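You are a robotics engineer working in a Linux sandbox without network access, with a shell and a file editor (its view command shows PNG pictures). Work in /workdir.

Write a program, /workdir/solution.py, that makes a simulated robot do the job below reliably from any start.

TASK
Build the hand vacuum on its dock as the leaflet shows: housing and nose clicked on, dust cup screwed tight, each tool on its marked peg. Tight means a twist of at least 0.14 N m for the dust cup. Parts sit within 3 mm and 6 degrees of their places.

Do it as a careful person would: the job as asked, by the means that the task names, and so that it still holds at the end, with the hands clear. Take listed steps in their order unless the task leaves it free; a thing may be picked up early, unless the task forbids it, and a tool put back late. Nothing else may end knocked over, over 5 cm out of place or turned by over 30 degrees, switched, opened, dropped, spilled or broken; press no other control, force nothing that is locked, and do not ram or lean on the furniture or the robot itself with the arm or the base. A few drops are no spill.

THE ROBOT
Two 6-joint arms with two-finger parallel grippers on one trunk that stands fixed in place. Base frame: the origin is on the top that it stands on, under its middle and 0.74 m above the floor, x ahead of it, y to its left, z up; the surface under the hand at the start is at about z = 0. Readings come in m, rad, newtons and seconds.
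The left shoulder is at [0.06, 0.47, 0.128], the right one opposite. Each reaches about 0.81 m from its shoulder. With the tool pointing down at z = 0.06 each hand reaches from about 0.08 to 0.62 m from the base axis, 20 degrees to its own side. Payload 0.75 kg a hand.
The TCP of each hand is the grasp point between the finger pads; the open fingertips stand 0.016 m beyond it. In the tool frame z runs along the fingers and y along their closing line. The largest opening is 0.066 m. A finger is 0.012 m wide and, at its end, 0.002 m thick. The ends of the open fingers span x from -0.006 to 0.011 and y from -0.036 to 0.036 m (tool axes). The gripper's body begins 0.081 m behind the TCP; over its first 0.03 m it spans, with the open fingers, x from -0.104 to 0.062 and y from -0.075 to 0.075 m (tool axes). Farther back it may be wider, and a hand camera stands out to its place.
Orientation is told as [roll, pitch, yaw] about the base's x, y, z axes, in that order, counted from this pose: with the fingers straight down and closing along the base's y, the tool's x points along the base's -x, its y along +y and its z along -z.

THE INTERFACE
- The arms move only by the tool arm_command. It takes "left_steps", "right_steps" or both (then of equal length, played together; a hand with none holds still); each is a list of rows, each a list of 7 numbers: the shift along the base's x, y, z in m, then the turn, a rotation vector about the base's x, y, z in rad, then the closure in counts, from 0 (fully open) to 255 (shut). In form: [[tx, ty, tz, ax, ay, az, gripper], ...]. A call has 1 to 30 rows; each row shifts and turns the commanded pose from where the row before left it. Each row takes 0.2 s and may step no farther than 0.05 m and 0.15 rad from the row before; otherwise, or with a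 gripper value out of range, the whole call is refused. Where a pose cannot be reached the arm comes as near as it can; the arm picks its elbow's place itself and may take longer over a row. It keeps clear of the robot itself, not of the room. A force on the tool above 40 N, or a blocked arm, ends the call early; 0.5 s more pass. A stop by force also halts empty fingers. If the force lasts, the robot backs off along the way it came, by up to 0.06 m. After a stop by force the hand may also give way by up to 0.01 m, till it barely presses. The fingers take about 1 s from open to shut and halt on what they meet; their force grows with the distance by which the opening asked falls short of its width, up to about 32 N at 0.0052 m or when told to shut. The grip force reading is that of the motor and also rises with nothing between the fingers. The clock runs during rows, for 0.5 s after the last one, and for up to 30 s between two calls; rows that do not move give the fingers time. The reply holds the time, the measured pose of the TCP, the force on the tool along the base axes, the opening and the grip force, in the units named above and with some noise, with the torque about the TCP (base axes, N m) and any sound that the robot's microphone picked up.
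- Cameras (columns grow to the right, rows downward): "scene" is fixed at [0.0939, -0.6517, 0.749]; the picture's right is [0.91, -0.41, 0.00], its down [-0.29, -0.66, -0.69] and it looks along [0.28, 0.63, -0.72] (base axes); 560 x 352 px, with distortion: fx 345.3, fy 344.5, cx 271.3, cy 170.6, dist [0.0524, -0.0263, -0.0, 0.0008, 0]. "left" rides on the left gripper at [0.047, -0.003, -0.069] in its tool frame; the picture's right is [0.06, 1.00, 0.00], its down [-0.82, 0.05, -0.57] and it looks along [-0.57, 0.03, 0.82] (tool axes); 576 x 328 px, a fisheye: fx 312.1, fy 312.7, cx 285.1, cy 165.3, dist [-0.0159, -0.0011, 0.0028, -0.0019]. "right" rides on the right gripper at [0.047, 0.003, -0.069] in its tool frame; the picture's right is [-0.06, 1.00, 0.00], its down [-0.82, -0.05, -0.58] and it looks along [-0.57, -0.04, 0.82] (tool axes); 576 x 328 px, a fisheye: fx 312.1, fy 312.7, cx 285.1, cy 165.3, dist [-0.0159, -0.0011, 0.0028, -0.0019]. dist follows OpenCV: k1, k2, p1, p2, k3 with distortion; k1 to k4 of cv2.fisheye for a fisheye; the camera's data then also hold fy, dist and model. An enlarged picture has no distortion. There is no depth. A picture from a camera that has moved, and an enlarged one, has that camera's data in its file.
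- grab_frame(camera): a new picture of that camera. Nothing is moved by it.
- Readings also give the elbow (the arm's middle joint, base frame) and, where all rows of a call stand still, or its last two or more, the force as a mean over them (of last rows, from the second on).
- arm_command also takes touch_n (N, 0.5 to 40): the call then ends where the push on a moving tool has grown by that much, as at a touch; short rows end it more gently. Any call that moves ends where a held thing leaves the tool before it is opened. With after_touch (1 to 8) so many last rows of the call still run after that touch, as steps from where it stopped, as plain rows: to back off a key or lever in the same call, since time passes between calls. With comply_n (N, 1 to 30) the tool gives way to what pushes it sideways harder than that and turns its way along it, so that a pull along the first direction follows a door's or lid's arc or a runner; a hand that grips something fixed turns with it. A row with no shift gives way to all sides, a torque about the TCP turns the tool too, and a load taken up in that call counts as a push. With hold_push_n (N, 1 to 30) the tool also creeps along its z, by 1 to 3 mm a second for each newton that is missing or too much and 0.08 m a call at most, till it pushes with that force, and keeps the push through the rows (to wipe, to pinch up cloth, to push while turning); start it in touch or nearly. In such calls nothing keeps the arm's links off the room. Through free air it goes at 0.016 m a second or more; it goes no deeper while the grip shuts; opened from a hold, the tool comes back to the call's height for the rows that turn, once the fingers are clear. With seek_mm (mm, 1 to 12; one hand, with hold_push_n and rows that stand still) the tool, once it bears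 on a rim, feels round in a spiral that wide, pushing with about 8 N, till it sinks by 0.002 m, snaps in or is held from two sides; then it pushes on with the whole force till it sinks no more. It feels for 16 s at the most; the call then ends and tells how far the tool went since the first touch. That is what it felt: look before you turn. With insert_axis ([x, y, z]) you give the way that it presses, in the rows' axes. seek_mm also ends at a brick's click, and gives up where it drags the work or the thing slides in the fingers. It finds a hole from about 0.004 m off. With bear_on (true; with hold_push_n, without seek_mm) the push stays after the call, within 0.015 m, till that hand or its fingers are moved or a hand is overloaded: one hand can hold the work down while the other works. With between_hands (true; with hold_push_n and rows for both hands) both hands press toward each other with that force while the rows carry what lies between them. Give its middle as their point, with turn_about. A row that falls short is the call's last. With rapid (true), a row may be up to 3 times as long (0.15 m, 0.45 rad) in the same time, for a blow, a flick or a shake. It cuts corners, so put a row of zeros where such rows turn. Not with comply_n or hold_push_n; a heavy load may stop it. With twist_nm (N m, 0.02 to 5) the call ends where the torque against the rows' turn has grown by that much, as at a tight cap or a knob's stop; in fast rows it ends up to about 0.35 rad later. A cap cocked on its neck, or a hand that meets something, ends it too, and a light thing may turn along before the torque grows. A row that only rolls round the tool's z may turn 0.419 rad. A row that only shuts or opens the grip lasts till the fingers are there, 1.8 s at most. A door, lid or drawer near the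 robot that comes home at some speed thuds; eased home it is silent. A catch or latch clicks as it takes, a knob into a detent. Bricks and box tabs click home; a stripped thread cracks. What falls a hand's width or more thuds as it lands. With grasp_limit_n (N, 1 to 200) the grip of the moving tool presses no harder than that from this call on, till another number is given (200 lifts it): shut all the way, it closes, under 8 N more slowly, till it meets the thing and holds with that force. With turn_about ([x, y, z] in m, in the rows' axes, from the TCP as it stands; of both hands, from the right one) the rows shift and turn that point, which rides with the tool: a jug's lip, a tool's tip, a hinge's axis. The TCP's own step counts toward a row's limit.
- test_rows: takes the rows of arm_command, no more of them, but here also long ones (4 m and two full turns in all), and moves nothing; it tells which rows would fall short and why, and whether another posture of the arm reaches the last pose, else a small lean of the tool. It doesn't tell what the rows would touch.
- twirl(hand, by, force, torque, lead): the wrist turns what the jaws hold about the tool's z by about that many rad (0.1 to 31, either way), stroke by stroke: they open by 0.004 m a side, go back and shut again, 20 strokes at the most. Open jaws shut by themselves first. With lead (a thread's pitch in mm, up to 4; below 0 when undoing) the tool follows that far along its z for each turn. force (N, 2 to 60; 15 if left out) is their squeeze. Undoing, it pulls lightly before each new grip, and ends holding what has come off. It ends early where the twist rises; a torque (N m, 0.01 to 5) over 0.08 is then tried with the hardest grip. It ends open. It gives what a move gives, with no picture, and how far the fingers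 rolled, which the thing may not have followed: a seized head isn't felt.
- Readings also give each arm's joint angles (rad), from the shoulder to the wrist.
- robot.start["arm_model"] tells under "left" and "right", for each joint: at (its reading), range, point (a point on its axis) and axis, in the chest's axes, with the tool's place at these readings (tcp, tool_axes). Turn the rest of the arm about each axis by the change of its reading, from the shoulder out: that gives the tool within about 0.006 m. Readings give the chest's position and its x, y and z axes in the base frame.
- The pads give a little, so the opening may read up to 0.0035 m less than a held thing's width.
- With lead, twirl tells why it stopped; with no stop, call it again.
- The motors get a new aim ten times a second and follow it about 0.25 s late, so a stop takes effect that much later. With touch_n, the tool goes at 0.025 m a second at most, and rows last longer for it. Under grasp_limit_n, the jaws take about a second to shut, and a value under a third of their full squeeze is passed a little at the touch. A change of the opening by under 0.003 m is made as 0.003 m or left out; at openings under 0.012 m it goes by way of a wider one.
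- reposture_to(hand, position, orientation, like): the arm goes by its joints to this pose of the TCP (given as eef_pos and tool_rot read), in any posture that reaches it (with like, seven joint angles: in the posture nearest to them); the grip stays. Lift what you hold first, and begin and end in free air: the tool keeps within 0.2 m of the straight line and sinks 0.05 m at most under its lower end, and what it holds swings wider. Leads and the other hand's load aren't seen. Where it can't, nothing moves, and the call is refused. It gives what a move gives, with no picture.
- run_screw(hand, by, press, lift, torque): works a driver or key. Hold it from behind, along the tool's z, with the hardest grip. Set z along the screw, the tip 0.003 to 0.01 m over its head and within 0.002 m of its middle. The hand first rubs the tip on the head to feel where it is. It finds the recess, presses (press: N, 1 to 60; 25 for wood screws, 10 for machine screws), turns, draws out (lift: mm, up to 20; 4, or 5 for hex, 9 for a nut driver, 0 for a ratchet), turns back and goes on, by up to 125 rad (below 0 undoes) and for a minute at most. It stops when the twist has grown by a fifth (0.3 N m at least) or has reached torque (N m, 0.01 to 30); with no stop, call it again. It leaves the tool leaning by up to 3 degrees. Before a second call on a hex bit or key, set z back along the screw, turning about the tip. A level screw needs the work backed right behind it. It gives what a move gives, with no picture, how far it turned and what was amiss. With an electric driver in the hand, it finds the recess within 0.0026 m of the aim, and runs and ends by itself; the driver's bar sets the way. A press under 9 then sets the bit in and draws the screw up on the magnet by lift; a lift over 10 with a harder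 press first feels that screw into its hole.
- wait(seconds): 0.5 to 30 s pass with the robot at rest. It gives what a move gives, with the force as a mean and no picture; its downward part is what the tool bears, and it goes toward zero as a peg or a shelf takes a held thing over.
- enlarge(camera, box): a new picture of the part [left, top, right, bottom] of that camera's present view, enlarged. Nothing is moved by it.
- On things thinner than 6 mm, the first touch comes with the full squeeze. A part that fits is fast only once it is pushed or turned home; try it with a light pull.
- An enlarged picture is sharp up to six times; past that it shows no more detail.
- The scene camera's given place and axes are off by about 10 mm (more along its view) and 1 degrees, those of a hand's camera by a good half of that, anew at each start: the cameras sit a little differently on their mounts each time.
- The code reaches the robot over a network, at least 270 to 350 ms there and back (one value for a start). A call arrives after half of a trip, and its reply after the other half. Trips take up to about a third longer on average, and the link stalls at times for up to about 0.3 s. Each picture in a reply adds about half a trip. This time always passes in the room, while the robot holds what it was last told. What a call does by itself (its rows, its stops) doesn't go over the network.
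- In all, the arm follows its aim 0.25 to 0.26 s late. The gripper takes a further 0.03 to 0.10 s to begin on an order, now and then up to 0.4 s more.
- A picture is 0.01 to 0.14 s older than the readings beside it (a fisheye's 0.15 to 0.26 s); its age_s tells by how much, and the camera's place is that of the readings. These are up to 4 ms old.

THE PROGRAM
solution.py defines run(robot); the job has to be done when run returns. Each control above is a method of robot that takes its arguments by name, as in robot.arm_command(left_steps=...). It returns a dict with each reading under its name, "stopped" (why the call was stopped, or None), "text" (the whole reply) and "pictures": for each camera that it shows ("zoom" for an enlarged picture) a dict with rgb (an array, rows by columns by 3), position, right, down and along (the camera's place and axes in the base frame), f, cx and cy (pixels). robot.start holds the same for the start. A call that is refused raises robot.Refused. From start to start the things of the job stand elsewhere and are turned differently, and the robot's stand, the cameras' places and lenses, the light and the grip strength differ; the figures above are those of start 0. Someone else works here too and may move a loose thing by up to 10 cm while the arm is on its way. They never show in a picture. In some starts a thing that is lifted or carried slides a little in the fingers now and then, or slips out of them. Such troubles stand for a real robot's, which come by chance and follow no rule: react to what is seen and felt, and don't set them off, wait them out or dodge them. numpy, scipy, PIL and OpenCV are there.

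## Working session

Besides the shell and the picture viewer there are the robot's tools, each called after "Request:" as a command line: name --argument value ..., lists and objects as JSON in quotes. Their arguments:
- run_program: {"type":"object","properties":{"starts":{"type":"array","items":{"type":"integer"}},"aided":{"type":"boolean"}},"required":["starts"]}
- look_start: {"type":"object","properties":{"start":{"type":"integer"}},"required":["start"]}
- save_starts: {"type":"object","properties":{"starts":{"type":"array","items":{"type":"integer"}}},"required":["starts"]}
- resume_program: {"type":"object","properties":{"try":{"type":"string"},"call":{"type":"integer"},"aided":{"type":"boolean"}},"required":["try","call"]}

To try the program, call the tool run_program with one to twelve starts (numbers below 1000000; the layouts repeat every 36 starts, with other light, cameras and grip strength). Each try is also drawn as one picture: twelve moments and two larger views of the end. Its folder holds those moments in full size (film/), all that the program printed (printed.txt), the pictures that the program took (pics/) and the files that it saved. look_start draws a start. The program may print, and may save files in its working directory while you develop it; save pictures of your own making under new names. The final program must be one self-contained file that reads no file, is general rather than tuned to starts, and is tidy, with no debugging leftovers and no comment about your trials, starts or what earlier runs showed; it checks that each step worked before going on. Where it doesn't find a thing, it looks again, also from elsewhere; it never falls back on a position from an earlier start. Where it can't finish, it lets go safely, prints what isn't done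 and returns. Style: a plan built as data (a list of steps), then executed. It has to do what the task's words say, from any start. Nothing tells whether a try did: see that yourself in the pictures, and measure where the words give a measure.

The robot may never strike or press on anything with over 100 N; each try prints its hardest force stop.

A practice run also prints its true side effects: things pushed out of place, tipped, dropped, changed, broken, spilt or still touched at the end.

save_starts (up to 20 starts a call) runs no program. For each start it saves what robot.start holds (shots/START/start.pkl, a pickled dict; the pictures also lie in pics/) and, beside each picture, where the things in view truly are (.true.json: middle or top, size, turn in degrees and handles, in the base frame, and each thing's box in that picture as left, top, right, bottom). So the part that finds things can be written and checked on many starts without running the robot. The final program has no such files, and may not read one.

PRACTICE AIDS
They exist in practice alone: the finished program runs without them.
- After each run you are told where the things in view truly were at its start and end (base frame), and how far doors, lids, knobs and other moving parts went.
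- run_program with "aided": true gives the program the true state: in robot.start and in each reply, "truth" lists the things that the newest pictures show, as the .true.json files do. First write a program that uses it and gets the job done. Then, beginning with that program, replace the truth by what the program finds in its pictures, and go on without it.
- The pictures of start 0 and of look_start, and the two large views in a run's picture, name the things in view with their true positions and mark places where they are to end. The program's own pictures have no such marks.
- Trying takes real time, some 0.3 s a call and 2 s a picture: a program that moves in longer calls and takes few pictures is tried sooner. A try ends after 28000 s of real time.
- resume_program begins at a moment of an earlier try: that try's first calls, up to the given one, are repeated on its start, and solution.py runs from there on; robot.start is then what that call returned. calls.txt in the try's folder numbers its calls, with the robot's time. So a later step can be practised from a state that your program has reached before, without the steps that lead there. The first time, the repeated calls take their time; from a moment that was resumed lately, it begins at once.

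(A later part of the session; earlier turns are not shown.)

```bash
cd /workdir; cat src/c_vision.py src/d_arm.py
```

```text
# ---------------------------------------------------------------- pictures

WELL_MET, MET = 0.36, 0.24  # share of a thing's edges that a picture shows: beyond doubt, and enough
RAGGED = {'dusting brush': 1.3}  # makes up for edges that no smooth shape meets well


class View:
    """An enlarged picture of a hand camera, with the pose that it was taken from."""

    def __init__(self, picture, arm):
        self.rgb, self.focal = picture['rgb'], picture['f']
        self.centre = np.array([picture['cx'], picture['cy']])
        self.size = np.array(self.rgb.shape[1::-1])
        self.arm, self.readings, self.pose = arm, arm.readings, arm.pose @ arm.mount
        self.blockers = [hand.outline() for hand in arm.cell.arms]
        self.fields = {}

    def recalibrate(self):
        """Takes over what has been learnt about the arm since the picture was taken."""
        tool = forward(self.arm.side, self.readings + self.arm.offsets)
        self.pose, self.blockers[self.arm.cell.arms.index(self.arm)].pose = tool @ self.arm.mount, tool

    @property
    def eye(self):
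        return self.pose[:3, 3]

    @property
    def lens(self):
        return np.c_[np.diag([self.focal] * 3)[:, :2], np.r_[self.centre, 1]] @ self.pose[:3, :3].T

    def project(self, points):
        v = local(self.pose, points)
        return self.centre + self.focal * v[..., :2] / np.maximum(v[..., 2:], MM)

    def on_level(self, pixels, z):
        rays = np.c_[(pixels - self.centre) / self.focal, np.ones(len(pixels))] @ self.pose[:3, :3].T
        return self.eye + rays * (z - self.eye[2]) / np.minimum(rays[:, 2:], -1e-3)

    def shows(self, points, others=()):
        pixels = self.project(points)
        seen = ((pixels > 3) & (pixels < self.size - 4)).all(1)
        seen[seen] = ~hidden(points[seen], self.eye, (*self.blockers, *others))
        return seen

    @cached_property
    def raw(self):
        """Edge directions as doubled-angle vectors, as long as the edges are strong."""
        image = cv2.GaussianBlur(np.log(self.rgb.astype(np.float32) + 25), (0, 0), 1.0)
        gx, gy = (cv2.Sobel(image, -1, *order, scale=1 / 8) for order in ((1, 0), (0, 1)))
        total = np.ones((1, 3), np.float32)
        return cv2.GaussianBlur(np.dstack([cv2.transform(gx * gx - gy * gy, total),
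                                           cv2.transform(2 * gx * gy, total)]), (0, 0), 0.7)

    @cached_property
    def grain(self):
        return float(2.5 * np.sqrt(np.median(norm(self.raw[::4, ::4]))) + 0.004)

    def field(self, blur):
        """The edge directions, all of about one length, and blurred."""
        raw = self.raw
        field = raw / (np.hypot(raw[..., 0], raw[..., 1]) + self.grain ** 2)[..., None]
        return cv2.GaussianBlur(field, (0, 0), blur) * (1 + blur / 3) if blur else field

    def lines(self, blur, masked=False):
        """The field, packed. If masked, without the hands and with their mask for a third layer."""
        if (blur, masked) not in self.fields:
            field = self.field(blur)
            if masked:
                field = np.dstack([field, np.ones_like(self.unhidden)]) * self.unhidden[..., None]
            self.fields[blur, masked] = packed(field)
        return self.fields[blur, masked]

    def open_ground(self, things):
        """A mask of the pixels that show neither a hand nor one of the things."""
        columns, rows = self.size // 6
        pixels = (grid(range(rows), range(columns))[:, ::-1] + 0.5) * self.size / (columns, rows)
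        seen = self.shows(self.on_level(np.clip(pixels, 4, self.size - 5), -6 * MM), things)
        mask = cv2.erode(seen.reshape(rows, columns).astype(np.float32), np.ones((3, 3)))
        return cv2.resize(mask, tuple(self.size))

    @cached_property
    def unhidden(self):
        return self.open_ground(())

    @cached_property
    def tones(self):
        """What each pixel says for (1) or against (-1) each paint, at half size and packed."""
        image = cv2.GaussianBlur(np.log(self.rgb.astype(np.float32) + 8), (0, 0), 1.0)[::2, ::2]
        board = grid(np.arange(0.2, 0.48, 0.015), np.arange(-0.36, 0.37, 0.015), [BOARD_TOP])
        board, mask = self.project(board[self.shows(board)]) / 2, self.unhidden[::2, ::2]
        grey = sample(image, board) if len(board) > 25 else image[mask > 0.5] - 0.18
        red, green, blue = np.moveaxis(image - np.median(grey, 0), -1, 0)
        edges = self.field(0)[::2, ::2]
        rough = cv2.GaussianBlur(norm(edges), (0, 0), 2) - norm(cv2.GaussianBlur(edges, (0, 0), 2))
        rough *= np.clip(self.eye[2] / self.focal / (0.35 * MM), 1, 2.3)
        traits = (red + green + blue) / 3, red - green, green - blue, rough
        tones = np.array([np.min([np.clip(np.minimum(trait - low, high - trait) / soft, -1, 1)
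                                  for trait, (low, high), soft in zip(traits, ranges, SOFTNESS)], 0)
                          for ranges in PAINTS.values()]) * mask
        tones[0] = np.minimum(tones[0], 0.15)
        return packed(tones)

    def trace(self, thing, others=(), spacing=5):
        """The thing's visible edges: points, pixels, normals in the picture, and weights."""
        pixel = norm(thing.centre - self.eye) / self.focal
        points, tangents = thing.shape.edges(local(thing.pose, self.eye), spacing * pixel)
        points, tangents = carry(thing.pose, points), tangents @ thing.pose[:3, :3].T
        seen = self.shows(points, [other for other in others if other.name != thing.name])
        points, tangents = points[seen], tangents[seen]
        pixels = self.project(points)
        runs = (self.project(points + 0.1 * pixel * tangents) - pixels) * 10
        return points, pixels, unit(runs[:, ::-1] * (-1, 1)), np.minimum(norm(runs), 1)

    def match(self, pixels, normals, reach):
        """Offset and strength of the best edge across each pixel."""
        offsets = np.arange(-reach - 1, reach + 1.01, 0.5)
        raw = sample(self.raw, pixels[:, None] + offsets[:, None] * normals[:, None])
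        across = np.sqrt(np.maximum((raw * doubled(normals)[:, None]).sum(2), 0))
        across = cv2.GaussianBlur(across, (5, 1), 1.0)
        aligned = np.minimum(across / (np.sqrt(norm(raw)) + 1e-9), 1) ** 6
        before, here, after = across[:, :-2], across[:, 1:-1], across[:, 2:]
        strength = ((here > before) & (here >= after)) * aligned[:, 1:-1] / (
            1 + (self.grain / (here + 1e-9)) ** 2)
        best = np.arange(len(pixels)), np.argmax(
            strength * np.exp(-0.5 * (offsets[1:-1] / (0.6 * reach)) ** 2), 1)
        bend = np.minimum(before[best] - 2 * here[best] + after[best], -1e-9)
        fine = np.clip(0.25 * (before[best] - after[best]) / bend, -0.25, 0.25)
        return offsets[1:-1][best[1]] + fine, strength[best]

    def gradient(self, points, normals):
        """How far each point's pixel goes along its normal for a shift of the point."""
        v = local(self.pose, points)
        return (self.focal / v[:, 2:] * np.c_[normals, -(normals * v[:, :2]).sum(1) / v[:, 2]]
                @ self.pose[:3, :3].T)


def hidden(points, eye, things):
    behind, rays = np.zeros(len(points), bool), unit(points - eye)
    for thing in things:
        offset = thing.centre - eye
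        test = ~behind & (norm(offset - rays * (rays @ offset)[:, None]) < thing.shape.radius)
        if test.any():
            behind[test] = thing.shape.hides(local(thing.pose, points[test]), local(thing.pose, eye))
    return behind


def packed(image):
    return np.clip(60 * image + 128.5, 0, 255).astype(np.uint8)


def unpacked(image, x=None, y=None):
    """The values of a packed image, or those at some pixels. They are 0 outside it."""
    if x is not None:
        image = cv2.remap(image, x, y, cv2.INTER_LINEAR, borderValue=(128, 128, 128))
    return (image - np.float32(128)) / 60


def sample(image, pixels):
    flat = pixels.reshape(-1, pixels.shape[-2], 2).astype(np.float32)
    return cv2.remap(image, flat, None, cv2.INTER_LINEAR).reshape(*pixels.shape[:-1], -1)


def doubled(normals):
    x, y = normals[..., 0], normals[..., 1]
    return np.stack([x * x - y * y, 2 * x * y], -1).astype(np.float32)


def spread(across, up, tilt, spin):
    """How unsure a pose is, in millimetres and degrees."""
    return np.array([across * MM, across * MM, up * MM, tilt * DEG, tilt * DEG, spin * DEG]) + 1e-7


def agreement(view, thing, steps, others):
    """How well the picture's edges meet the thing's after each of these small steps."""
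    points, _, normals, weights = view.trace(thing, others, spacing=10)
    if len(points) < 8:
        return np.zeros(len(steps))
    centre, lens = thing.centre, view.lens
    width = view.focal / norm(centre - view.eye) * steps[:, :2].std(0).max()
    blur = next((b for b in (8, 4, 2, 1) if b <= width / 3), 0)
    maps = np.dstack([lens @ turn(steps[:, 3:]), (centre - view.eye + steps[:, :3]) @ lens.T])
    arms = np.c_[points - centre, np.ones(len(points))].T.astype(np.float32)
    x, y, z = (maps[:, k].astype(np.float32) @ arms for k in range(3))
    found, wanted = unpacked(view.lines(blur), x / z, y / z), doubled(normals)
    agree = np.maximum(found[..., 0] * wanted[:, 0] + found[..., 1] * wanted[:, 1], 0)
    return (agree * np.sqrt(agree)) @ weights.astype(np.float32)


def search(views, thing, unsure, others=()):
    """Moves the thing to where its edges meet the pictures' best, by sampling ever closer."""
    root = np.diag(unsure)
    for turn_number in range(4):
        steps = RANDOM.standard_normal((1200, 6)) @ root.T
        steps[0] = 0
        scores = sum(agreement(view, thing, steps, others) for view in views)
        if not scores.any():
            return
        best = steps[np.argsort(-scores)[:25]]
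        thing.pose = nudged(thing.pose, best[:3 if turn_number else 1].mean(0), thing.centre)
        root = np.linalg.cholesky(0.5 * np.cov(best.T) + 0.12 * root @ root.T)


def fit(views, things, unsure, others=(), reaches=(6, 4, 3, 2, 1.5), priors=None):
    """Moves the things, and all views but the first, till the edges meet.

    Returns how well each thing's edges are met (0 to 1) in each view.
    """
    sigma = np.concatenate(list(unsure) + [spread(0, 0, 0, 0)]
                           + [spread(1.5, 1.5, 0.3, 0.3)] * (len(views) - 1))
    priors = [*(priors or [thing.pose for thing in things]), *(view.pose for view in views)]
    scores = np.zeros((len(things), len(views)))
    for reach in reaches:
        pivots = [thing.centre for thing in things] + [view.eye for view in views]
        blocks = {}
        for (k, thing), (i, view) in itertools.product(enumerate(things), enumerate(views)):
            points, pixels, normals, weights = view.trace(thing, [*things, *others])
            if len(points) >= 8:
                slope, rows = view.gradient(points, normals), np.zeros((len(points), len(sigma)))
                for index, way in ((k, 1), (len(things) + i, -1)):
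                    rows[:, 6 * index:6 * index + 6] = way * np.c_[
                        slope, np.cross(points - pivots[index], slope)]
                blocks[k, i] = (rows, *view.match(pixels, normals, reach), weights)
        if not blocks:
            break
        rows, offsets, strengths, weights = map(np.concatenate, zip(*blocks.values()))
        pull = np.concatenate([gap(prior, item.pose, local(item.pose, pivot)) for prior, item, pivot
                               in zip(priors, [*things, *views], pivots)])
        step = np.zeros(len(sigma))
        for _ in range(3):
            trust = 0.5 * weights * strengths / (1 + ((offsets - rows @ step) / (0.4 * reach)) ** 2)
            step = np.linalg.solve(rows.T @ (trust[:, None] * rows) + np.diag(sigma ** -2),
                                   rows.T @ (trust * offsets) + pull / sigma ** 2)
        for item, own, pivot in zip([*things, *views], step.reshape(-1, 6), pivots):
            item.pose = nudged(item.pose, own, pivot)
        for key, (rows, offsets, strengths, weights) in blocks.items():
            met = strengths * np.exp(-0.5 * ((offsets - rows @ step) / 0.9) ** 2)
            scores[key] = met @ weights / (weights.sum() + 5) * RAGGED.get(things[key[0]].name, 1)
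    return scores


def align_mouth(view, thing):
    """Turns the slot nozzle as its black mouth lies, if the view shows that."""
    if thing.name != 'slot nozzle' or unit(local(thing.pose, view.eye) - thing.shape.height * UP)[2] < 0.3:
        return
    spots = grid(*[np.arange(-70, 70) * 0.2 * MM] * 2, [thing.shape.height]).reshape(140, 140, 3)
    grey = sample(view.rgb.astype(np.float32), view.project(carry(thing.pose, spots))).sum(2)
    grey = cv2.GaussianBlur(grey, (0, 0), 1.5)
    count, blobs = cv2.connectedComponents(np.uint8(grey < np.percentile(grey, (5, 20)).mean()))
    for mouth in (spots[blobs == k, :2] for k in range(1, count) if np.sum(blobs == k) > 1200):
        variances, axes = np.linalg.eigh(np.cov(mouth.T))
        angle = wrap(np.arctan2(-axes[0, 1], axes[1, 1]), np.pi)
        log('    mouth', (np.sqrt(variances) / MM).round(2), round(angle / DEG, 1))  #DEV
        if (abs(np.sqrt(variances) / MM - (1.25, 5.05)) < (0.2, 0.3)).all():
            thing.pose = thing.pose @ pose(axes=about(2, angle))


def locate(view, thing, unsure, others=(), scales=(1, 1, 2, 2, 3.5, 3.5)):
    """Finds a thing near where it is thought to be; returns how well its edges are met.

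    As long as they are met badly, it searches again, wider by the given scales.
    """
    prior, best = thing.pose, 0
    if thing.name == 'slot nozzle' and lean(prior) < 0.3:
        unsure = unsure * (1, 1, 1, 1, 1, 0.05)  # its outline hardly tells how it is turned
    for attempt, scale in enumerate(scales):
        trial = thing.at(prior)
        search([view], trial, scale * unsure, others)
        score = fit([view], [trial], [scale * unsure], others, priors=[prior])[0, 0]
        if score > best + 0.015 * scale:
            thing.pose, best = trial.pose, score
        if attempt and best > WELL_MET:
            break
    align_mouth(view, thing)
    return best


# ---------------------------------------------------------------- an arm

STIFFNESS = np.array([100.0, 228, 187, 102, 131, 33])  # N m per rad
FRICTION = np.array([4.3, 10, 8, 1.2, 1.3, 5]) * 1e-3  # rad that a joint trails its aim
STICKING = np.array([6, 8, 8, 0, 0, 12]) * 1e-3  # rad below which a step is lost, or jumps
SAG = np.array([0, 0.04, 0.025, 0.058, 0.035, 0])  # rad that the arm's weight takes per m of lever
LEVERS = np.array([0.55, 0.55, 0.45, 0.25, 0.25, 0.12])  # m that the hand sweeps per rad
TOOL_DOWN = np.diag([-1.0, 1, -1])
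FRAME = np.array([576, 328])


class Arm:
    def __init__(self, cell, name):
        self.cell, self.name, self.side = cell, name, 1 if name == 'left' else -1
        picture = cell.robot.start['pictures'][name]
        self.lens = {key: picture[key] for key in ('f', 'cx', 'cy')}
        axes = turn(turn_of(np.c_[picture['right'], picture['down'], picture['along']]))
        self.offsets = np.zeros(6)
        self.mount = self.given_mount = invert(self.pose) @ pose(picture['position'], axes)
        self.aim, self.aim_known = self.readings, False
        self.way, self.trim = np.zeros(6), np.zeros(6)
        self.closure, self.grip, self.load, self.grasp = 0, None, None, None
        self.claimed = np.zeros((0, 6))  # postures that the other arm must leave room for

    @property
    def readings(self):
        return np.delete(self.cell.state[self.name + '_joint angles'], 2)

    @property
    def joints(self):
        return self.readings + self.offsets

    @property
    def pose(self):
        return forward(self.side, self.joints)

    @property
    def opening(self):
        return self.cell.state[self.name + '_grip_width']

    @property
    def wrench(self):
        state = self.cell.state
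        return np.r_[state.get(self.name + '_mean force', state[self.name + '_contact_force']),
                     state[self.name + '_moment']]

    @property
    def other(self):
        return next(arm for arm in self.cell.arms if arm is not self)

    @property
    def grips(self):
        return self.closure == 255

    @property
    def cargo(self):
        """Corners of what the hand holds, in the tool frame."""
        return carry(invert(self.grasp), self.load.shape.corners) if self.load else NOTHING

    def outline(self):
        shape = Group([(fingers(self.opening), pose()), (PALM, pose())])
        return Thing(self.name, shape, self.pose)

    def balls(self, q, opening, cargo=NOTHING):
        """Centres and radii of balls that cover the fingers, the cargo and the arm."""
        tool, elbow, wrist, _ = links(self.side, q)
        rest = np.vstack([cargo, PALM_BALLS[:, :3]])
        hand = np.concatenate([carry(tool, finger_points(opening)), carry(tool, rest)], -2)
        part = np.linspace(0.2, 1, 5)[:, None]
        limbs = [a[..., None, :] + part * (b - a)[..., None, :]
                 for a, b in ((wrist, elbow), (elbow, shoulder(self.side)))]
        radii = np.r_[np.zeros(hand.shape[-2] - len(PALM_BALLS)), PALM_BALLS[:, 3], [0.042] * 10]
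        return np.concatenate([hand] + limbs, -2), radii

    def aim_for(self, q, push=0):
        """What to ask of the motors, so that the arm comes to these angles and pushes down so hard."""
        give = -jacobian(self.side, q)[2] * (push / STIFFNESS - SAG)
        return q - self.offsets + give + self.way * FRICTION + self.trim

    def send(self, aims, hold=2, **options):
        """Leads the motors through these joint angles."""
        rows = []
        for aim in aims:
            step = gap(forward(self.side, aim), forward(self.side, self.aim))
            count = int(max(norm(step[:3]) / 0.049, norm(step[3:]) / 0.149)) + 1
            rows += [[*(step / count).tolist(), self.closure]] * count
            self.aim = aim
        rows += [[0, 0, 0, 0, 0, 0, self.closure]] * hold
        for first in range(0, len(rows), 30):
            steps = {self.name + '_steps': rows[first:first + 30]}
            reply = self.cell.call('arm_command', **steps, **options)
            self.aim_known &= 'out of reach' not in reply['text']
            if reply['stopped']:
                for arm in self.cell.arms:
                    arm.way, arm.aim_known = np.zeros(6), False
                    arm.aim = arm.aim_for(arm.joints)
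                raise Stopped(f"the {self.name} arm was stopped: {reply['stopped']}")

    def follow(self, route, speed=0.2, hold=2, push=0, **options):
        """Moves smoothly through joint angles, at up to this many metres a second."""
        route = np.vstack([self.joints, route])
        route = np.vstack([route[:1]] + [np.linspace(a, b, int(abs(b - a).max() / 0.05) + 2)[1:]
                                         for a, b in zip(route, route[1:])])
        tool = forward(self.side, route)
        turns = turn_of(tool[1:, :3, :3] @ tool[:-1, :3, :3].transpose(0, 2, 1))
        lengths = np.r_[0, np.cumsum(1e-9 + np.max([
            norm(np.diff(tool[:, :3, 3], axis=0)), 0.32 * norm(turns),
            0.25 * abs(np.diff(route, axis=0)).max(1)], 0))]
        count = int(lengths[-1] / (0.2 * speed) + 2)
        pace = np.minimum(np.minimum(np.arange(count) + 1, np.arange(count, 0, -1)), 2)
        if lengths[-1] > 0.06:
            self.trim = np.zeros(6)
        aims, last, self.way = [], route[0], np.zeros(6)
        for mark in np.cumsum(pace) / pace.sum() * lengths[-1]:
            q = np.array([np.interp(mark, lengths, column) for column in route.T])
            moves = abs(q - last) > 0.7e-3
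            self.way, last = np.where(moves, np.sign(q - last), self.way), np.where(moves, q, last)
            aims.append(self.aim_for(q, push))
        self.send(aims, hold, **options)
        if len(aims) > 5: log('      follow', self.name, len(aims), ((self.joints - route[-1]) * 1e3).round(0))  #DEV

    def line(self, goal):
        """Joint angles along the straight way to a pose."""
        start = self.pose
        step = gap(goal, start)
        count = int(max(norm(step[:3]) / 0.01, norm(step[3:]) / 0.06)) + 1
        return inverse(self.side, np.array([nudged(start, step * k / count, start[:3, 3])
                                            for k in range(1, count + 1)]))

    def slide(self, goal, speed=0.08, hold=2, **options):
        route = self.line(goal)
        if not reachable(route).all():
            raise NoWay(f'the {self.name} arm does not reach')
        self.follow(route, speed, hold, **options)

    def ease(self, goal, point=ORIGIN, hold=1):
        """Brings a point of the tool to a near goal. The wrist makes up for joints that would stick."""
        q, exact, weights = self.joints, inverse(self.side, goal), 1 / spread(0.3, 2, 0.7, 2)
        if not reachable(exact):
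            raise NoWay(f'the {self.name} arm does not reach')
        free = abs(exact - q) >= STICKING
        for _ in range(3):
            slopes = jacobian(self.side, q, point) * weights[:, None]
            error = gap(goal, forward(self.side, q), point) * weights
            q[free] += np.linalg.lstsq(slopes[:, free], error, rcond=None)[0]
        self.follow([q], 0.04, hold)
        return q

    def settle(self, goal, point=ORIGIN, within=(0.5, 2.5, 1.2), rounds=3):
        """Eases to a goal in free air till the point is within (mm across, mm up, degrees) of it."""
        for attempt in range(rounds + 1):
            error = gap(goal, self.pose, point)
            log('     settle', (error * np.repeat([1e3, 1 / DEG], 3)).round(1))  #DEV
            if attempt == rounds or (abs(error) < spread(*within, 3)).all():
                break
            missed = self.ease(goal, point, hold=2) - self.joints
            self.trim[3:5] += np.clip(missed[3:5], -4e-3, 4e-3)
        if norm(error[:2]) > 4 * MM or abs(error[2]) > 6 * MM:
            raise Trouble(f'something holds the {self.name} arm back')

    def relax(self):
        """Stops pushing."""
        self.follow([self.joints], hold=1)

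    def reset_aim(self):
        """Tells the robot the whole commanded pose, which rows only shift. Needs free air."""
        aim = self.aim_for(self.joints)
        T = forward(self.side, aim)
        angles = Rotation.from_matrix(T[:3, :3] @ TOOL_DOWN).as_euler('xyz')
        try:
            self.cell.call('reposture_to', hand=self.name, position=T[:3, 3].tolist(),
                           orientation=angles.tolist(), like=np.insert(aim, 2, 0).tolist())
            self.aim, self.aim_known = aim, True
        except NoWay:
            self.aim, self.aim_known = aim, False

    def jaws(self, opening, force=200):
        self.closure = int(np.clip((WIDEST - opening) / WIDEST * 255, 0, 255))
        self.send([], hold=1, grasp_limit_n=force)

    def picture(self, point=None, half=None):
        """An enlarged picture that spans so far round a point, or the middle of the view."""
        middle, size = np.array([self.lens['cx'], FRAME[1] / 2]), FRAME[1] / 2
        if half:
            v = local(self.pose @ self.mount, point)
            angle = np.arctan2(norm(v[:2]), v[2])
            size = np.clip(self.lens['f'] * np.arctan2(half, norm(v)), 30, 190)
            middle = (self.lens['cx'], self.lens['cy']) + self.lens['f'] * angle * unit(v[:2])
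        halves = np.minimum(size, FRAME / 2)
        middle = np.clip(middle, halves, FRAME - halves)
        box = np.r_[middle - halves, middle + halves].tolist()
        return View(self.cell.call('enlarge', camera=self.name, box=box)['pictures']['zoom'], self)
```

```bash
cd /workdir; cat src/e_cell.py src/f_calibration.py
```

```text
# ---------------------------------------------------------------- the room and ways through it

TRUNK = Turned([(0, 0), (54, 0), (54, 65), (46, 75), (46, 125), (28, 140), (28, 300), (0, 300)])
ARM_FOOT = Turned([(0, 0), (103, 0), (103, 10), (72, 10), (72, 80), (0, 80)])
BERTH = Turned([(0, 0), (125, 0), (125, 35), (107, 80), (97, 170), (0, 170)])  # that the robot gives an arm's foot
UNKNOWN = [Hull(grid((50, 800), (-350, 350), (0, 120))), Hull(grid((180, 800), (-650, 650), (0, 120))),
           Hull(grid((490, 800), (-330, 330), (0, 120)).tolist()
                + grid((570, 800), (-330, 330), (290,)).tolist())]
RUN_UP = 50 * MM  # straight way of the fingers to a grip and away from it
FAR, CRUISING = 0.03, 0.095  # room that is plenty; height that clears whatever stands on the board


class Cell:
    """Both arms and all that is known to stand round them."""

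    def __init__(self, robot):
        self.robot, self.state, self.heard = robot, robot.start, ''
        self.arms = [Arm(self, name) for name in ('left', 'right')]
        self.things = {k: Thing('unknown', shape, pose()) for k, shape in enumerate(UNKNOWN)}
        self.body = [Thing('trunk', TRUNK, pose())] + [
            Thing(name, shape, pose(shoulder(arm.side) * (1, 1, 0)))
            for arm in self.arms for name, shape in (('foot', ARM_FOOT), ('berth', BERTH))]
        self.setbacks = 0

    def call(self, control, **arguments):
        try:
            reply = getattr(self.robot, control)(**arguments)
        except self.robot.Refused as refusal:
            dev.n += 1; log('  !! refused', control, refusal)  #DEV
            raise NoWay(f'{control} was refused: {refusal}') from refusal
        self.state = reply if 'left_joint angles' in reply else self.state
        self.heard += str(reply.get('heard') or '')
        dev.call(self, control, arguments, reply)  #DEV
        for arm in self.arms:
            if arm.load:
                arm.load.pose = arm.pose @ invert(arm.grasp)
        return reply

    def whim(self, shape):
        """Random costs, so that a try after a setback goes another way."""
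        return 0.25 * min(self.setbacks, 4) * RANDOM.random(shape)

    @property
    def floors(self):
        """What a loose part may rest on. Only one that has fallen can lie on the dock."""
        return [self.things[name] for name in ('board', 'dock')[:1 + bool(self.setbacks)]]

    def nearer_arm(self, point):
        return min(self.arms, key=lambda arm: norm(point - shoulder(arm.side)))

    def obstacles(self, but=()):
        carried = [arm.load for arm in self.arms]
        return [thing for thing in (*self.things.values(), *self.body)
                if thing.name not in but and thing not in carried]

    def rooms(self, arm, q, opening=None, cargo=None, but=(), alone=False):
        """Distances of the arm and its cargo from the table, itself, the other arm and each thing."""
        opening = arm.opening if opening is None else opening
        centres, radii = arm.balls(q, opening, arm.cargo if cargo is None else cargo)
        palm, limbs = centres[:, -10 - len(PALM_BALLS):-13, None], centres[:, None, -10:]
        rooms = [(centres[:, :-3, 2] - radii[:-3]).min(1),
                 (norm(palm - limbs).min(2) - PALM_BALLS[:-3, 3]).min(1) - 0.04]
        if not alone:
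            postures = np.vstack([arm.other.joints, arm.other.claimed])
            others, sizes = arm.other.balls(postures, arm.other.opening, arm.other.cargo)
            others, sizes = np.vstack(others), np.tile(sizes, len(postures))
            near = norm(centres - others.mean(0)) < norm(others - others.mean(0)).max() + 0.12
            room = np.ones(near.shape)
            room[near] = (cdist(centres[near], others) - np.maximum(sizes, 0.008)).min(1, initial=1)
            rooms.append((room - radii).min(1) - 0.005)
        centres, radii = centres[:, :-3], radii[:-3]
        low, high = centres.min(1), centres.max(1)
        for thing in self.obstacles(but):
            corners = carry(thing.pose, thing.shape.corners)
            near = ((low < corners.max(0) + 0.07) & (high > corners.min(0) - 0.07)).all(1)
            rooms.append(np.full(len(q), FAR))
            if near.any():
                rooms[-1][near] = (thing.shape.distance(local(thing.pose, centres[near])) - radii).min(1)
        return np.transpose(rooms)

    def clearance(self, arm, q, *details, **more):
        return np.minimum(self.rooms(arm, q, *details, **more).min(1), FAR)

    @staticmethod
    def ways(arm, goal):
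        """Postures, and ways through them from the arm's own (0) to the goal (1), the shortest first."""
        nodes, exits, middles = [arm.joints, goal], [[0], [1]], [[]]
        for end, own in zip(nodes[:2], exits):
            T = forward(arm.side, end)
            inward = unit((shoulder(arm.side) - T[:3, 3]) * (1, 1, 0))
            for up, back, home in grid((0, 0.05, 0.11, 0.18), (0, 0.07), (0, 0.09))[1:]:
                q = inverse(arm.side, shifted(T, up * UP - back * T[:3, 2] + home * inward))
                if reachable(q):
                    own.append(len(nodes))
                    nodes.append(q)
        for waist, lift in grid(np.linspace(arm.joints[0], goal[0], 3), (-0.9, -0.4)):
            middles.append([len(nodes)])
            nodes.append(np.r_[waist, lift, 1.1 - lift, (arm.joints[3:] + goal[3:]) / 2])
        lengths = cdist(nodes * LEVERS, nodes * LEVERS)
        ways = [list(dict.fromkeys([0, a, *middle, b, 1]))
                for a, middle, b in itertools.product(exits[0], middles, exits[1])]
        ways.sort(key=lambda way: lengths[way[:-1], way[1:]].sum() + 0.02 * len(way))
        return np.array(nodes), lengths, ways

    def route(self, arm, goal, margin, height):
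        """A short way of straight legs in joint space that keeps this margin and height, or None.

        Near its two ends it need only win room from what they are close to.
        """
        nodes, lengths, ways = self.ways(arm, goal)
        tips, at_ends = forward(arm.side, nodes[:2])[:, :3, 3], self.rooms(arm, nodes[:2])
        if at_ends[1].min() < 0:
            return None
        margins, slopes = np.full((2, at_ends.shape[1]), [[margin], [8 * margin]])
        margins[0], slopes[0] = height, 8 * height
        clear = {}

        def is_clear(leg):
            if leg not in clear:
                q = np.linspace(*nodes[list(leg)], int(lengths[leg] / 0.014) + 2)
                away = np.maximum(cdist(forward(arm.side, q)[:, :3, 3], tips) - 0.01, 0)
                wanted = (at_ends - 1.5 * MM + slopes * away[..., None]).min(1)
                clear[leg] = (self.rooms(arm, q) >= np.minimum(margins, wanted)).all()
            return clear[leg]

        for way in ways:
            legs = sorted(zip(way, way[1:]), key=lambda leg: (leg not in clear, lengths[leg]))
            if all(map(is_clear, legs)):
                return nodes[way[1:]]
            if len(clear) > 150:
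                break
        return None

    def drive(self, arm, goal):
        """Goes to a posture by a free way, and checks that the arm has got there."""
        for attempt in range(3):
            self.steady(arm)
            ways = (self.route(arm, goal, *room) for room in ((0.018, CRUISING), (0.012, 0.03), (0.006, 0.01)))
            way = next((way for way in ways if way is not None), None)
            if way is None and not attempt and self.clearance(arm, arm.joints[None]) < 10 * MM:
                log('  !! withdraw', arm.name)  #DEV
                self.withdraw(arm)
                continue
            if way is None:
                log('  no way', arm.name, arm.joints, goal, (self.rooms(arm, np.array([arm.joints, goal])) * 1e3).round(0))  #DEV
                raise NoWay(f'no free way for the {arm.name} arm')
            arm.follow(way, 0.16 if arm.load else 0.22, hold=1)
            miss = gap(forward(arm.side, goal), arm.pose)
            if norm(miss[:3]) < 14 * MM and norm(miss[3:]) < 3 * DEG and abs(arm.joints - goal).max() < 0.3:
                return self.steady(arm)
            log('  !! missed', arm.name, goal, arm.joints - goal, miss)  #DEV
            arm.reset_aim()
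        raise Trouble(f'the {arm.name} arm does not get where it is sent')

    def withdraw(self, arm):
        """Draws the hand straight back, or up where that gives it more room."""
        def worth(route):
            room = self.clearance(arm, route)
            return min(room[-1], 10 * MM) + 3 * min(room.min(), 2 * MM)

        goals = [shifted(backed(arm.pose, back * RUN_UP), up * RUN_UP * UP)
                 for back, up in ((1, 0), (1.3, 0), (0.7, 0.7), (0.6, 0), (0, 1), (0, 1.8))]
        routes = [route for route in map(arm.line, goals) if reachable(route).all()]
        if routes:
            arm.follow(max(routes, key=worth), 0.08, hold=1)

    def steady(self, arm):
        """Sets an aim right that a stop has shifted, if the arm has room for that."""
        if not arm.aim_known and self.clearance(arm, arm.joints[None]) > 12 * MM:
            log('  !! reset', arm.name)  #DEV
            arm.reset_aim()

    def travel(self, arm, goal):
        """Drives to a posture, with the other arm out of the way unless that holds something."""
        if not reachable(goal):
            raise NoWay(f'the {arm.name} arm does not reach')
        if not arm.other.grips:
            self.park(arm.other)
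        self.drive(arm, goal)

    def park(self, arm):
        goal = inverse(arm.side, pose((0.27, 0.42 * arm.side, 0.3), pointing(-0.3 * arm.side, 0.2)))
        if abs(arm.joints - goal).max() > 0.1:
            self.drive(arm, goal)

    def viewpoints(self, arm, point, distances, elevations, rolls=(0,)):
        """Free postures whose camera looks at the point, as joints and (heading, elevation, distance)."""
        ahead = np.arctan2(*(point - shoulder(arm.side))[1::-1])
        choices = grid(ahead + np.arange(-5, 6) * 0.3, elevations, distances, rolls)
        heading, elevation, distance, roll = choices.T
        sight = pointing(heading, np.pi / 2 - elevation)
        axes = sight @ about(2, roll) @ about(1, 25 * DEG)
        eyes = point - distance[:, None] * sight[..., 2]
        q = inverse(arm.side, pose(eyes - axes @ arm.mount[:3, 3], axes))
        free = reachable(q)
        if free.any():
            free[free] = self.clearance(arm, q[free], alone=not arm.other.grips) > 0.022
        if not free.any():
            raise NoWay(f'the {arm.name} camera gets no view')
        return q[free], choices[free]


# ---------------------------------------------------------------- calibration

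def mount_from_fingers(arm):
    """Where the camera sits on the hand, from a picture of the fingers."""
    for attempt in range(4):
        arm.jaws((46 + 4 * attempt) * MM)
        view = arm.picture()
        view.blockers = []
        tries = [Thing('fingers', fingers(arm.opening), arm.pose) for _ in range(3)]
        scores = [locate(view, thing, spread(6, 6, 0.8, 0.8), scales=[1]) for thing in tries]
        log('fingers', arm.name, np.round(scores, 2))  #DEV
        keep('fingers', view, [tries[np.argmax(scores)]], opening=arm.opening)  #DEV
        if max(scores) > 0.5:
            arm.jaws(WIDEST)
            return invert(tries[np.argmax(scores)].pose) @ view.pose
        arm.follow([arm.joints + (0.1, 0, 0, 0, 0, 0.3)])
    raise Trouble(f'the {arm.name} camera does not see its fingers')


class Calibration:
    """Joint offsets and camera mounts of both arms, from many sights of the dock."""

    def __init__(self, cell):
        self.cell, self.sights = cell, []
        self.by_fingers = [mount_from_fingers(arm) for arm in cell.arms]
        for arm, mount in zip(cell.arms, self.by_fingers):
            arm.mount = mount

    def add(self, view, dock, start):
        """Takes in that the view shows the dock at the pose `start`, and solves anew."""
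        self.sights.append((view.arm, view.readings, invert(view.pose) @ start))
        arms = self.cell.arms

        def unpack(x):
            mounts = [nudged(arm.given_mount, step, arm.given_mount[:3, 3])
                      for arm, step in zip(arms, x[12:24].reshape(2, 6))]
            place = pose((*(start[:2, 3] + x[24:26]), BOARD_TOP), about(2, yaw(start) + x[26]))
            return x[:12].reshape(2, 6), mounts, place

        def misfit(x):
            offsets, mounts, place = unpack(x)
            terms = [offsets.ravel() / np.tile([1, 0.5, 0.5, 2.5, 2, 2], 2) / DEG,
                     x[12:24] / np.tile(spread(6, 6, 0.6, 0.6), 2)]
            terms += [gap(invert(seen), invert(mount)) / spread(0.5, 0.6, 0.4, 0.4)
                      for seen, mount in zip(self.by_fingers, mounts)]
            for arm, readings, seen in self.sights:
                k = arms.index(arm)
                error = gap(forward(arm.side, readings + offsets[k]) @ mounts[k] @ seen, place)
                terms.append(error / spread(0.6, 0.7, 0.2, 0.15))
            return np.concatenate(terms)

        x, trust = np.zeros(27), 1
        for _ in range(6):
            x -= np.linalg.lstsq((approx_fprime(x, misfit, 1e-6).T * trust).T, misfit(x) * trust, rcond=None)[0]
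            trust = (1 + (misfit(x) / 2.5) ** 2) ** -0.25
        offsets, mounts, dock.pose = unpack(x)
        for arm, own, mount in zip(arms, offsets, mounts):
            arm.offsets, arm.mount = own, mount
        log('  calib', np.degrees(offsets).round(1).tolist(), dock.pose[:2, 3], np.degrees(yaw(dock.pose)).round(1), 'worst', abs(misfit(x)[24:]).max().round(1))  #DEV

    def look_round(self, arm, dock, wanted=5):
        """Looks at the dock from postures that differ as much as they can."""
        q, _ = self.cell.viewpoints(arm, dock.centre, (0.27, 0.32, 0.38), np.arange(0.5, 1.5, 0.15),
                                    rolls=(-0.6, 0, 0.6))
        weights, taken = np.array([3, 2, 2, 1, 1.5, 0.5]), [arm.joints]
        for _ in range(wanted + 4):
            sights = sum(sight[0] is arm for sight in self.sights)
            if sights >= wanted:
                return
            novelty = cdist(q * weights, taken * weights).min(1)
            taken.append(q[np.argmax(novelty - 0.45 * norm((q - arm.joints) * weights))])
            try:
                self.cell.travel(arm, taken[-1])
            except NoWay:
                continue
            view = arm.picture(dock.centre, 0.17 if sights < 2 else 0.14)
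            unsure = (spread(14, 10, 2.5, 2.5), spread(5, 5, 1.5, 1.5), spread(2.5, 2.5, 0.6, 0.6))
            tries = [dock.at(dock.pose) for _ in range(3 if sights < 2 else 1)]
            scores = [locate(view, thing, unsure[min(sights, 2)], scales=[1]) for thing in tries]
            log('dock', arm.name, np.round(scores, 2), (gap(tries[np.argmax(scores)].pose, dock.pose) * np.repeat([1e3, 1 / DEG], 3)).round(1))  #DEV
            keep('dock', view, [tries[np.argmax(scores)]])  #DEV
            if max(scores) > 0.3:
                self.add(view, dock, tries[np.argmax(scores)].pose)
        if sights < 3:
            raise Trouble(f'the {arm.name} camera sees too little of the dock')
```

```bash
cd /workdir; cat src/g_finding.py
```

```text
# ---------------------------------------------------------------- finding things

Guess = namedtuple('Guess', 'thing evidence share')


def evidence(view, things, shifts=np.zeros((1, 3)), leeway=0.7 * MM):
    """How much the picture speaks for each thing at each shift, counted in spots."""
    if len(shifts) > 2000:
        return np.hstack([evidence(view, things, half, leeway) for half in np.array_split(shifts, 2)])
    pixels = leeway * view.focal / norm(things[0].centre - view.eye)
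    blur = min((0, 1, 2, 4, 8, 12), key=lambda blur: abs(np.hypot(blur, 1) - pixels))
    lines, lens, scores = view.lines(blur, masked=True), view.lens, []
    moves = (lens @ shifts.T).astype(np.float32)[:, :, None]
    for thing in things:
        points, tangents, weights, spots, paints = thing.shape.sketch(local(thing.pose, view.eye))
        rays = lens @ (carry(thing.pose, np.vstack([points, spots])) - view.eye).T
        count, runs = len(points), lens @ thing.pose[:3, :3] @ tangents.T
        wanted = -doubled(unit((runs[:2] * rays[2, :count] - rays[:2, :count] * runs[2]).T))
        x, y, z = moves + rays.astype(np.float32)[:, None]
        x, y = x / np.maximum(z, MM), y / np.maximum(z, MM)
        found = unpacked(lines, x[:, :count], y[:, :count])
        agree = np.clip(found[..., 0] * wanted[:, 0] + found[..., 1] * wanted[:, 1], 0, 1)
        scores.append((agree - 0.3 * found[..., 2]) @ weights.astype(np.float32))
        if len(spots):
            x, y, (_, rows, columns) = x[:, count:] / 2, y[:, count:] / 2, view.tones.shape
            y = np.where((y > 0) & (y < rows - 1), y + paints.astype(np.float32) * rows, -9)
            scores[-1] += 0.4 * unpacked(view.tones.reshape(-1, columns), x, y).sum(1)
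    return np.array(scores)


def certainty(view, thing):
    """The evidence for a part as a share of the most that there could be."""
    _, _, weights, _, paints = thing.shape.sketch(local(thing.pose, view.eye))
    return evidence(view, [thing]).item() / (0.7 * weights.sum() + 0.4 * np.where(paints, 1, 0.15).sum())


def level_grid(across, along, step):
    return grid(np.arange(-across, across + 1e-6, step), np.arange(-along, along + 1e-6, step), [0])


def best_guesses(things, shifts, scores, count, alike=3):
    """The things that score best, each at its best shift. Few of one name point the same way."""
    guesses = []
    for k in np.argsort(-scores.max(1)):
        twins = [other for other in guesses if other.name == things[k].name
                 and other.pose[:3, 2] @ things[k].pose[:3, 2] > 0.8]
        if len(twins) < alike:
            guesses.append(things[k].at(shifted(things[k].pose, shifts[scores[k].argmax()])))
        if len(guesses) == count:
            break
    return guesses


def swings(view, tool, thing, others):
    """The likeliest poses of a held part that may have swung round the line between the fingers."""
    shifts = grid(np.arange(-20, 21, 2.5), [0], np.arange(-20, 21, 2.5)) @ tool[:3, :3].T * MM
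    tries = [thing.at(nudged(thing.pose, np.r_[0, 0, 0, angle * tool[:3, 1]], carry(tool, 6 * MM * UP)))
             for angle in np.arange(-96, 97, 6) * DEG]
    scores = np.array([agreement(view, swung, np.c_[shifts, 0 * shifts], others) for swung in tries])
    return best_guesses(tries, shifts, scores - 1.5 * np.median(scores, 1, keepdims=True), 12, alike=4)


def find_dock(views):
    """The view that shows the dock best and the dock in it, which may yet be some degrees off."""
    shifts, found = level_grid(0.2, 0.2, 0.01), []
    for view in views:
        middle = view.on_level(view.size[None] / 2, BOARD_TOP)[0]
        turned = [Thing('dock', DOCK, pose(middle, about(2, angle))) for angle in np.arange(30) * np.pi / 15]
        for dock in best_guesses(turned, shifts, evidence(view, turned, shifts, 6 * MM), 3):
            locate(view, dock, spread(8, 18, 3, 5), scales=[1])
            found.append((evidence(view, [dock]).item(), view, dock))
        if max(score for score, _, _ in found) > 90:
            break
    log('dock guesses', np.round([f[0] for f in found], 1))  #DEV
    if not found:
        raise Unseen('no picture shows the dock')
    return max(found, key=lambda entry: entry[0])[1:]


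def find_upright(views, name, shape, middle, across, along):
    """A big thing that stands about square to the robot, somewhere round the middle."""
    thing = Thing(name, shape, pose(middle))
    for reach, step in ((1, 8 * MM), (0.1, 2 * MM)):
        shifts = level_grid(across * reach, along * reach, step)
        turned = [thing.at(thing.pose @ pose(axes=about(2, k * step / shape.radius))) for k in range(-3, 4)]
        scores = sum(evidence(view, turned, shifts, step) for view in views)
        thing, = best_guesses(turned, shifts, scores, 1)
    log(name, thing.pose[:3, 3], yaw(thing.pose) / DEG, scores.max())  #DEV
    return thing


def ground(points, floors):
    """The height of the table, the board or the dock's plate under each point."""
    height = np.zeros(points.shape[:-1])
    for floor in floors:
        slab = PLATE if floor.shape is DOCK else floor.shape
        over = slab.distance(local(floor.pose, points) * (1, 1, 0) + slab.middle) < 0
        height = np.maximum(height, over * (floor.pose[2, 3] + slab.corners[:, 2].max()))
    return height


def resting(name, axes, spot, floors):
    """The part with these axes and its middle over the spot, let down on the ground."""
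    shape = PARTS[name]
    corners = (shape.corners - shape.middle) @ axes.T
    middle = np.r_[spot[:2], (ground(corners + spot, floors) - corners[:, 2]).max()]
    return Thing(name, shape, pose(middle - axes @ shape.middle, axes))


def leeway(thing, board):
    """How far a part can roll either way before it leaves the board. Endless if it has no call to."""
    ends = carry(thing.pose, np.outer((0, thing.shape.height), UP))
    if not thing.shape.round or abs(thing.pose[2, 2]) > 0.7 or not ground(ends, [board]).any():
        return np.inf
    ways = np.arange(-60, 61) * MM
    off = ground(thing.centre + np.outer(ways, unit(np.cross(thing.pose[:3, 2], UP))), [board]) == 0
    return abs(ways[off]).min(initial=np.inf)


def attitudes(name):
    """Axes of the part as it may stand or lie on level ground."""
    spins = [0] if PARTS[name].round else np.arange(6) * np.pi / 6
    ways = [*grid([0], (0, np.pi), spins), *grid(np.arange(20) * np.pi / 10, [LYING[name] * DEG], [0])]
    return [about(2, heading) @ about(1, tilt) @ about(2, spin) for heading, tilt, spin in ways]


TABLE_ROWS, TABLE_COLUMNS = 146, 262
TABLE = grid(np.arange(TABLE_ROWS) * 5 - 80, np.arange(TABLE_COLUMNS) * 5 - 655, [28]) * MM


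def peaks(values, least):
    """The spots of the table where the values peak, the highest first."""
    values = values.reshape(TABLE_ROWS, TABLE_COLUMNS).astype(np.float32)
    found = np.flatnonzero((values == cv2.dilate(values, np.ones((9, 9)))) & (values > least))
    return list(TABLE[found[np.argsort(-values.ravel()[found])]])


def odd_spots(views, known):
    """Spots where the views agree on colours or bent edges that no known thing accounts for."""
    votes, voters = np.zeros((2, len(TABLE)))
    for view in views:
        mask = view.open_ground(known)[::2, ::2]
        field = cv2.resize(view.field(0), mask.shape[::-1], interpolation=cv2.INTER_AREA)
        colour = (1 + unpacked(view.tones[[2, 4, 5, 6, 7]].max(0))) / 2
        layers = np.dstack([field, norm(field), colour, np.ones_like(mask)]) * mask[..., None]
        layers = cv2.GaussianBlur(layers, (0, 0), 0.007 * view.focal / view.eye[2])
        odd = 3 * (layers[..., 2] - norm(layers[..., :2])) + layers[..., 3]
        pixels = view.project(TABLE).reshape(TABLE_ROWS, TABLE_COLUMNS, 2) / 2
        vote, voter = sample(np.dstack([odd, layers[..., 4]]) * mask[..., None], pixels).reshape(-1, 2).T
        votes, voters = votes + vote, voters + voter
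    return peaks(votes / (voters + 0.3), 0.08)


def likely_spots(views, name, known, floors):
    """Spots where the part, standing or lying, would fit the views best."""
    things = [resting(name, axes, np.zeros(3), ()) for axes in attitudes(name)[::2]]
    shifts = TABLE * (1, 1, 0) + np.outer(ground(TABLE, floors), UP)
    scores, voters = np.zeros((len(things), len(TABLE))), np.zeros(len(TABLE))
    for view in views:
        seen = view.shows(shifts + 0.025 * UP, known)
        if seen.any():
            scores[:, seen] += evidence(view, things, shifts[seen], 4 * MM)
        voters += seen
    return peaks(scores.max(0) / (voters + 1), 0)


def clashes(thing, others):
    """Whether the thing reaches deep into any of the others."""
    points = carry(thing.pose, np.vstack([thing.shape.corners, thing.shape.middle]))
    return any(other.shape.distance(local(other.pose, points)).min() < -8 * MM
               or norm(other.centre - thing.centre) < 28 * MM for other in others)


def refine(views, thing, flat):
    """Shifts and turns a part in ever smaller steps to where the views speak most for it."""
    turns = np.vstack([np.zeros(3), UP, -UP] if flat else [np.zeros(3), np.eye(3), -np.eye(3)])
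    for step in np.array([4, 2.5, 1.5, 1]) * MM:
        tries = [thing.at(nudged(thing.pose, np.r_[0, 0, 0, vector], thing.centre))
                 for vector in turns * 1.4 * step / thing.shape.radius]
        nudges = grid(*[np.arange(-2, 3)] * 3) * step * (1, 1, 0.3 if flat else 0.8)
        scores = sum(evidence(view, tries, nudges, 0.7 * step) for view in views)
        thing, = best_guesses(tries, nudges, scores, 1)
    return Guess(thing, scores.max() / len(views), np.mean([certainty(view, thing) for view in views]))


def perched(views, thing, height):
    """The likeliest guess at a part that may be stuck askew, up to so high over its place."""
    tips = [np.zeros(3), *(tilt * DEG * about(2, k * np.pi / 4)[0] for tilt, k in grid((12, 24, 36), range(8)))]
    tries = [thing.at(nudged(thing.pose, np.r_[0, 0, 0, tip], thing.pose[:3, 3])) for tip in tips]
    shifts = grid(*[np.arange(-8, 9, 4)] * 2, np.arange(0, height / MM + 8, 4)) * MM
    scores = sum(evidence(view, tries, shifts, 3 * MM) for view in views)
    return ranked(refine(views, guess, flat=False) for guess in best_guesses(tries, shifts, scores, 3))[0]


def explain(views, spot, names, known, floors):
    """The parts that may lie at the spot, the likeliest first."""
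    around = spot + level_grid(0.03, 0.03, 0.02)
    worth = [view.shows(around, known).mean() ** 3 * min(unit(view.eye - spot)[2], 0.85)
             / norm(view.eye - spot) for view in views]
    views = [views[k] for k in np.argsort(worth)[::-1][:5] if worth[k] > 0.2 * max(worth)]
    if not views or not names:
        return []
    ways = level_grid(0.048, 0.048, 0.048)
    slope = np.cross(ground(spot + ways, floors) @ ways, UP).round(6)
    things = [resting(name, axes, spot, floors) for name in names for axes in attitudes(name)]
    if slope.any():
        tip = np.r_[0, 0, 0, 19 * DEG * unit(slope)]
        things += [thing.at(nudged(thing.pose, tip, thing.centre)) for thing in things]
    shifts = level_grid(0.036, 0.036, 0.004)
    scores = sum(evidence(view, things, shifts, 3 * MM) for view in views[:3])
    things = best_guesses(things, shifts, scores, 8, alike=2)
    if not slope.any():
        things = [resting(thing.name, thing.pose[:3, :3], thing.centre, floors) for thing in things]
    guesses = [refine(views, thing, flat=not slope.any()) for thing in things]
    return ranked(guess for guess in guesses if not clashes(guess.thing, known))


def ranked(guesses):
    return sorted(guesses, key=lambda guess: -guess.evidence)


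def find_parts(views, names, known, floors):
    """Finds as many of the named parts as it can: the plain ones first, then the rest among them."""
    found = []
    for least in (0.45, 0.25):
        taken = [*known, *(guess.thing for guess in found)]
        left = [name for name in names if all(name != thing.name for thing in taken)]
        spots = odd_spots(views, taken)[:len(left) + 5] if left else []
        if least < 0.45:
            spots += [spot for name in left for spot in likely_spots(views, name, taken, floors)[:2]]
        guesses = []
        for k, spot in enumerate(spots):
            if all(norm(spot - other) > 0.02 for other in spots[:k]):
                own = explain(views, spot, left, taken, floors)  #DEV
                log('  spot', spot[:2], [(g.thing.name.split()[0], int(g.evidence), round(float(g.share), 2), int(lean(g.thing.pose) / DEG)) for g in own[:5]])  #DEV
                guesses += own; continue  #DEV
                guesses += explain(views, spot, left, taken, floors)
        for guess in ranked(guesses):
            if guess.thing.name in left and not clashes(guess.thing, taken):
                left.remove(guess.thing.name)
                taken.append(guess.thing)
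                found += [guess] * bool(guess.share > least)
    return found
```

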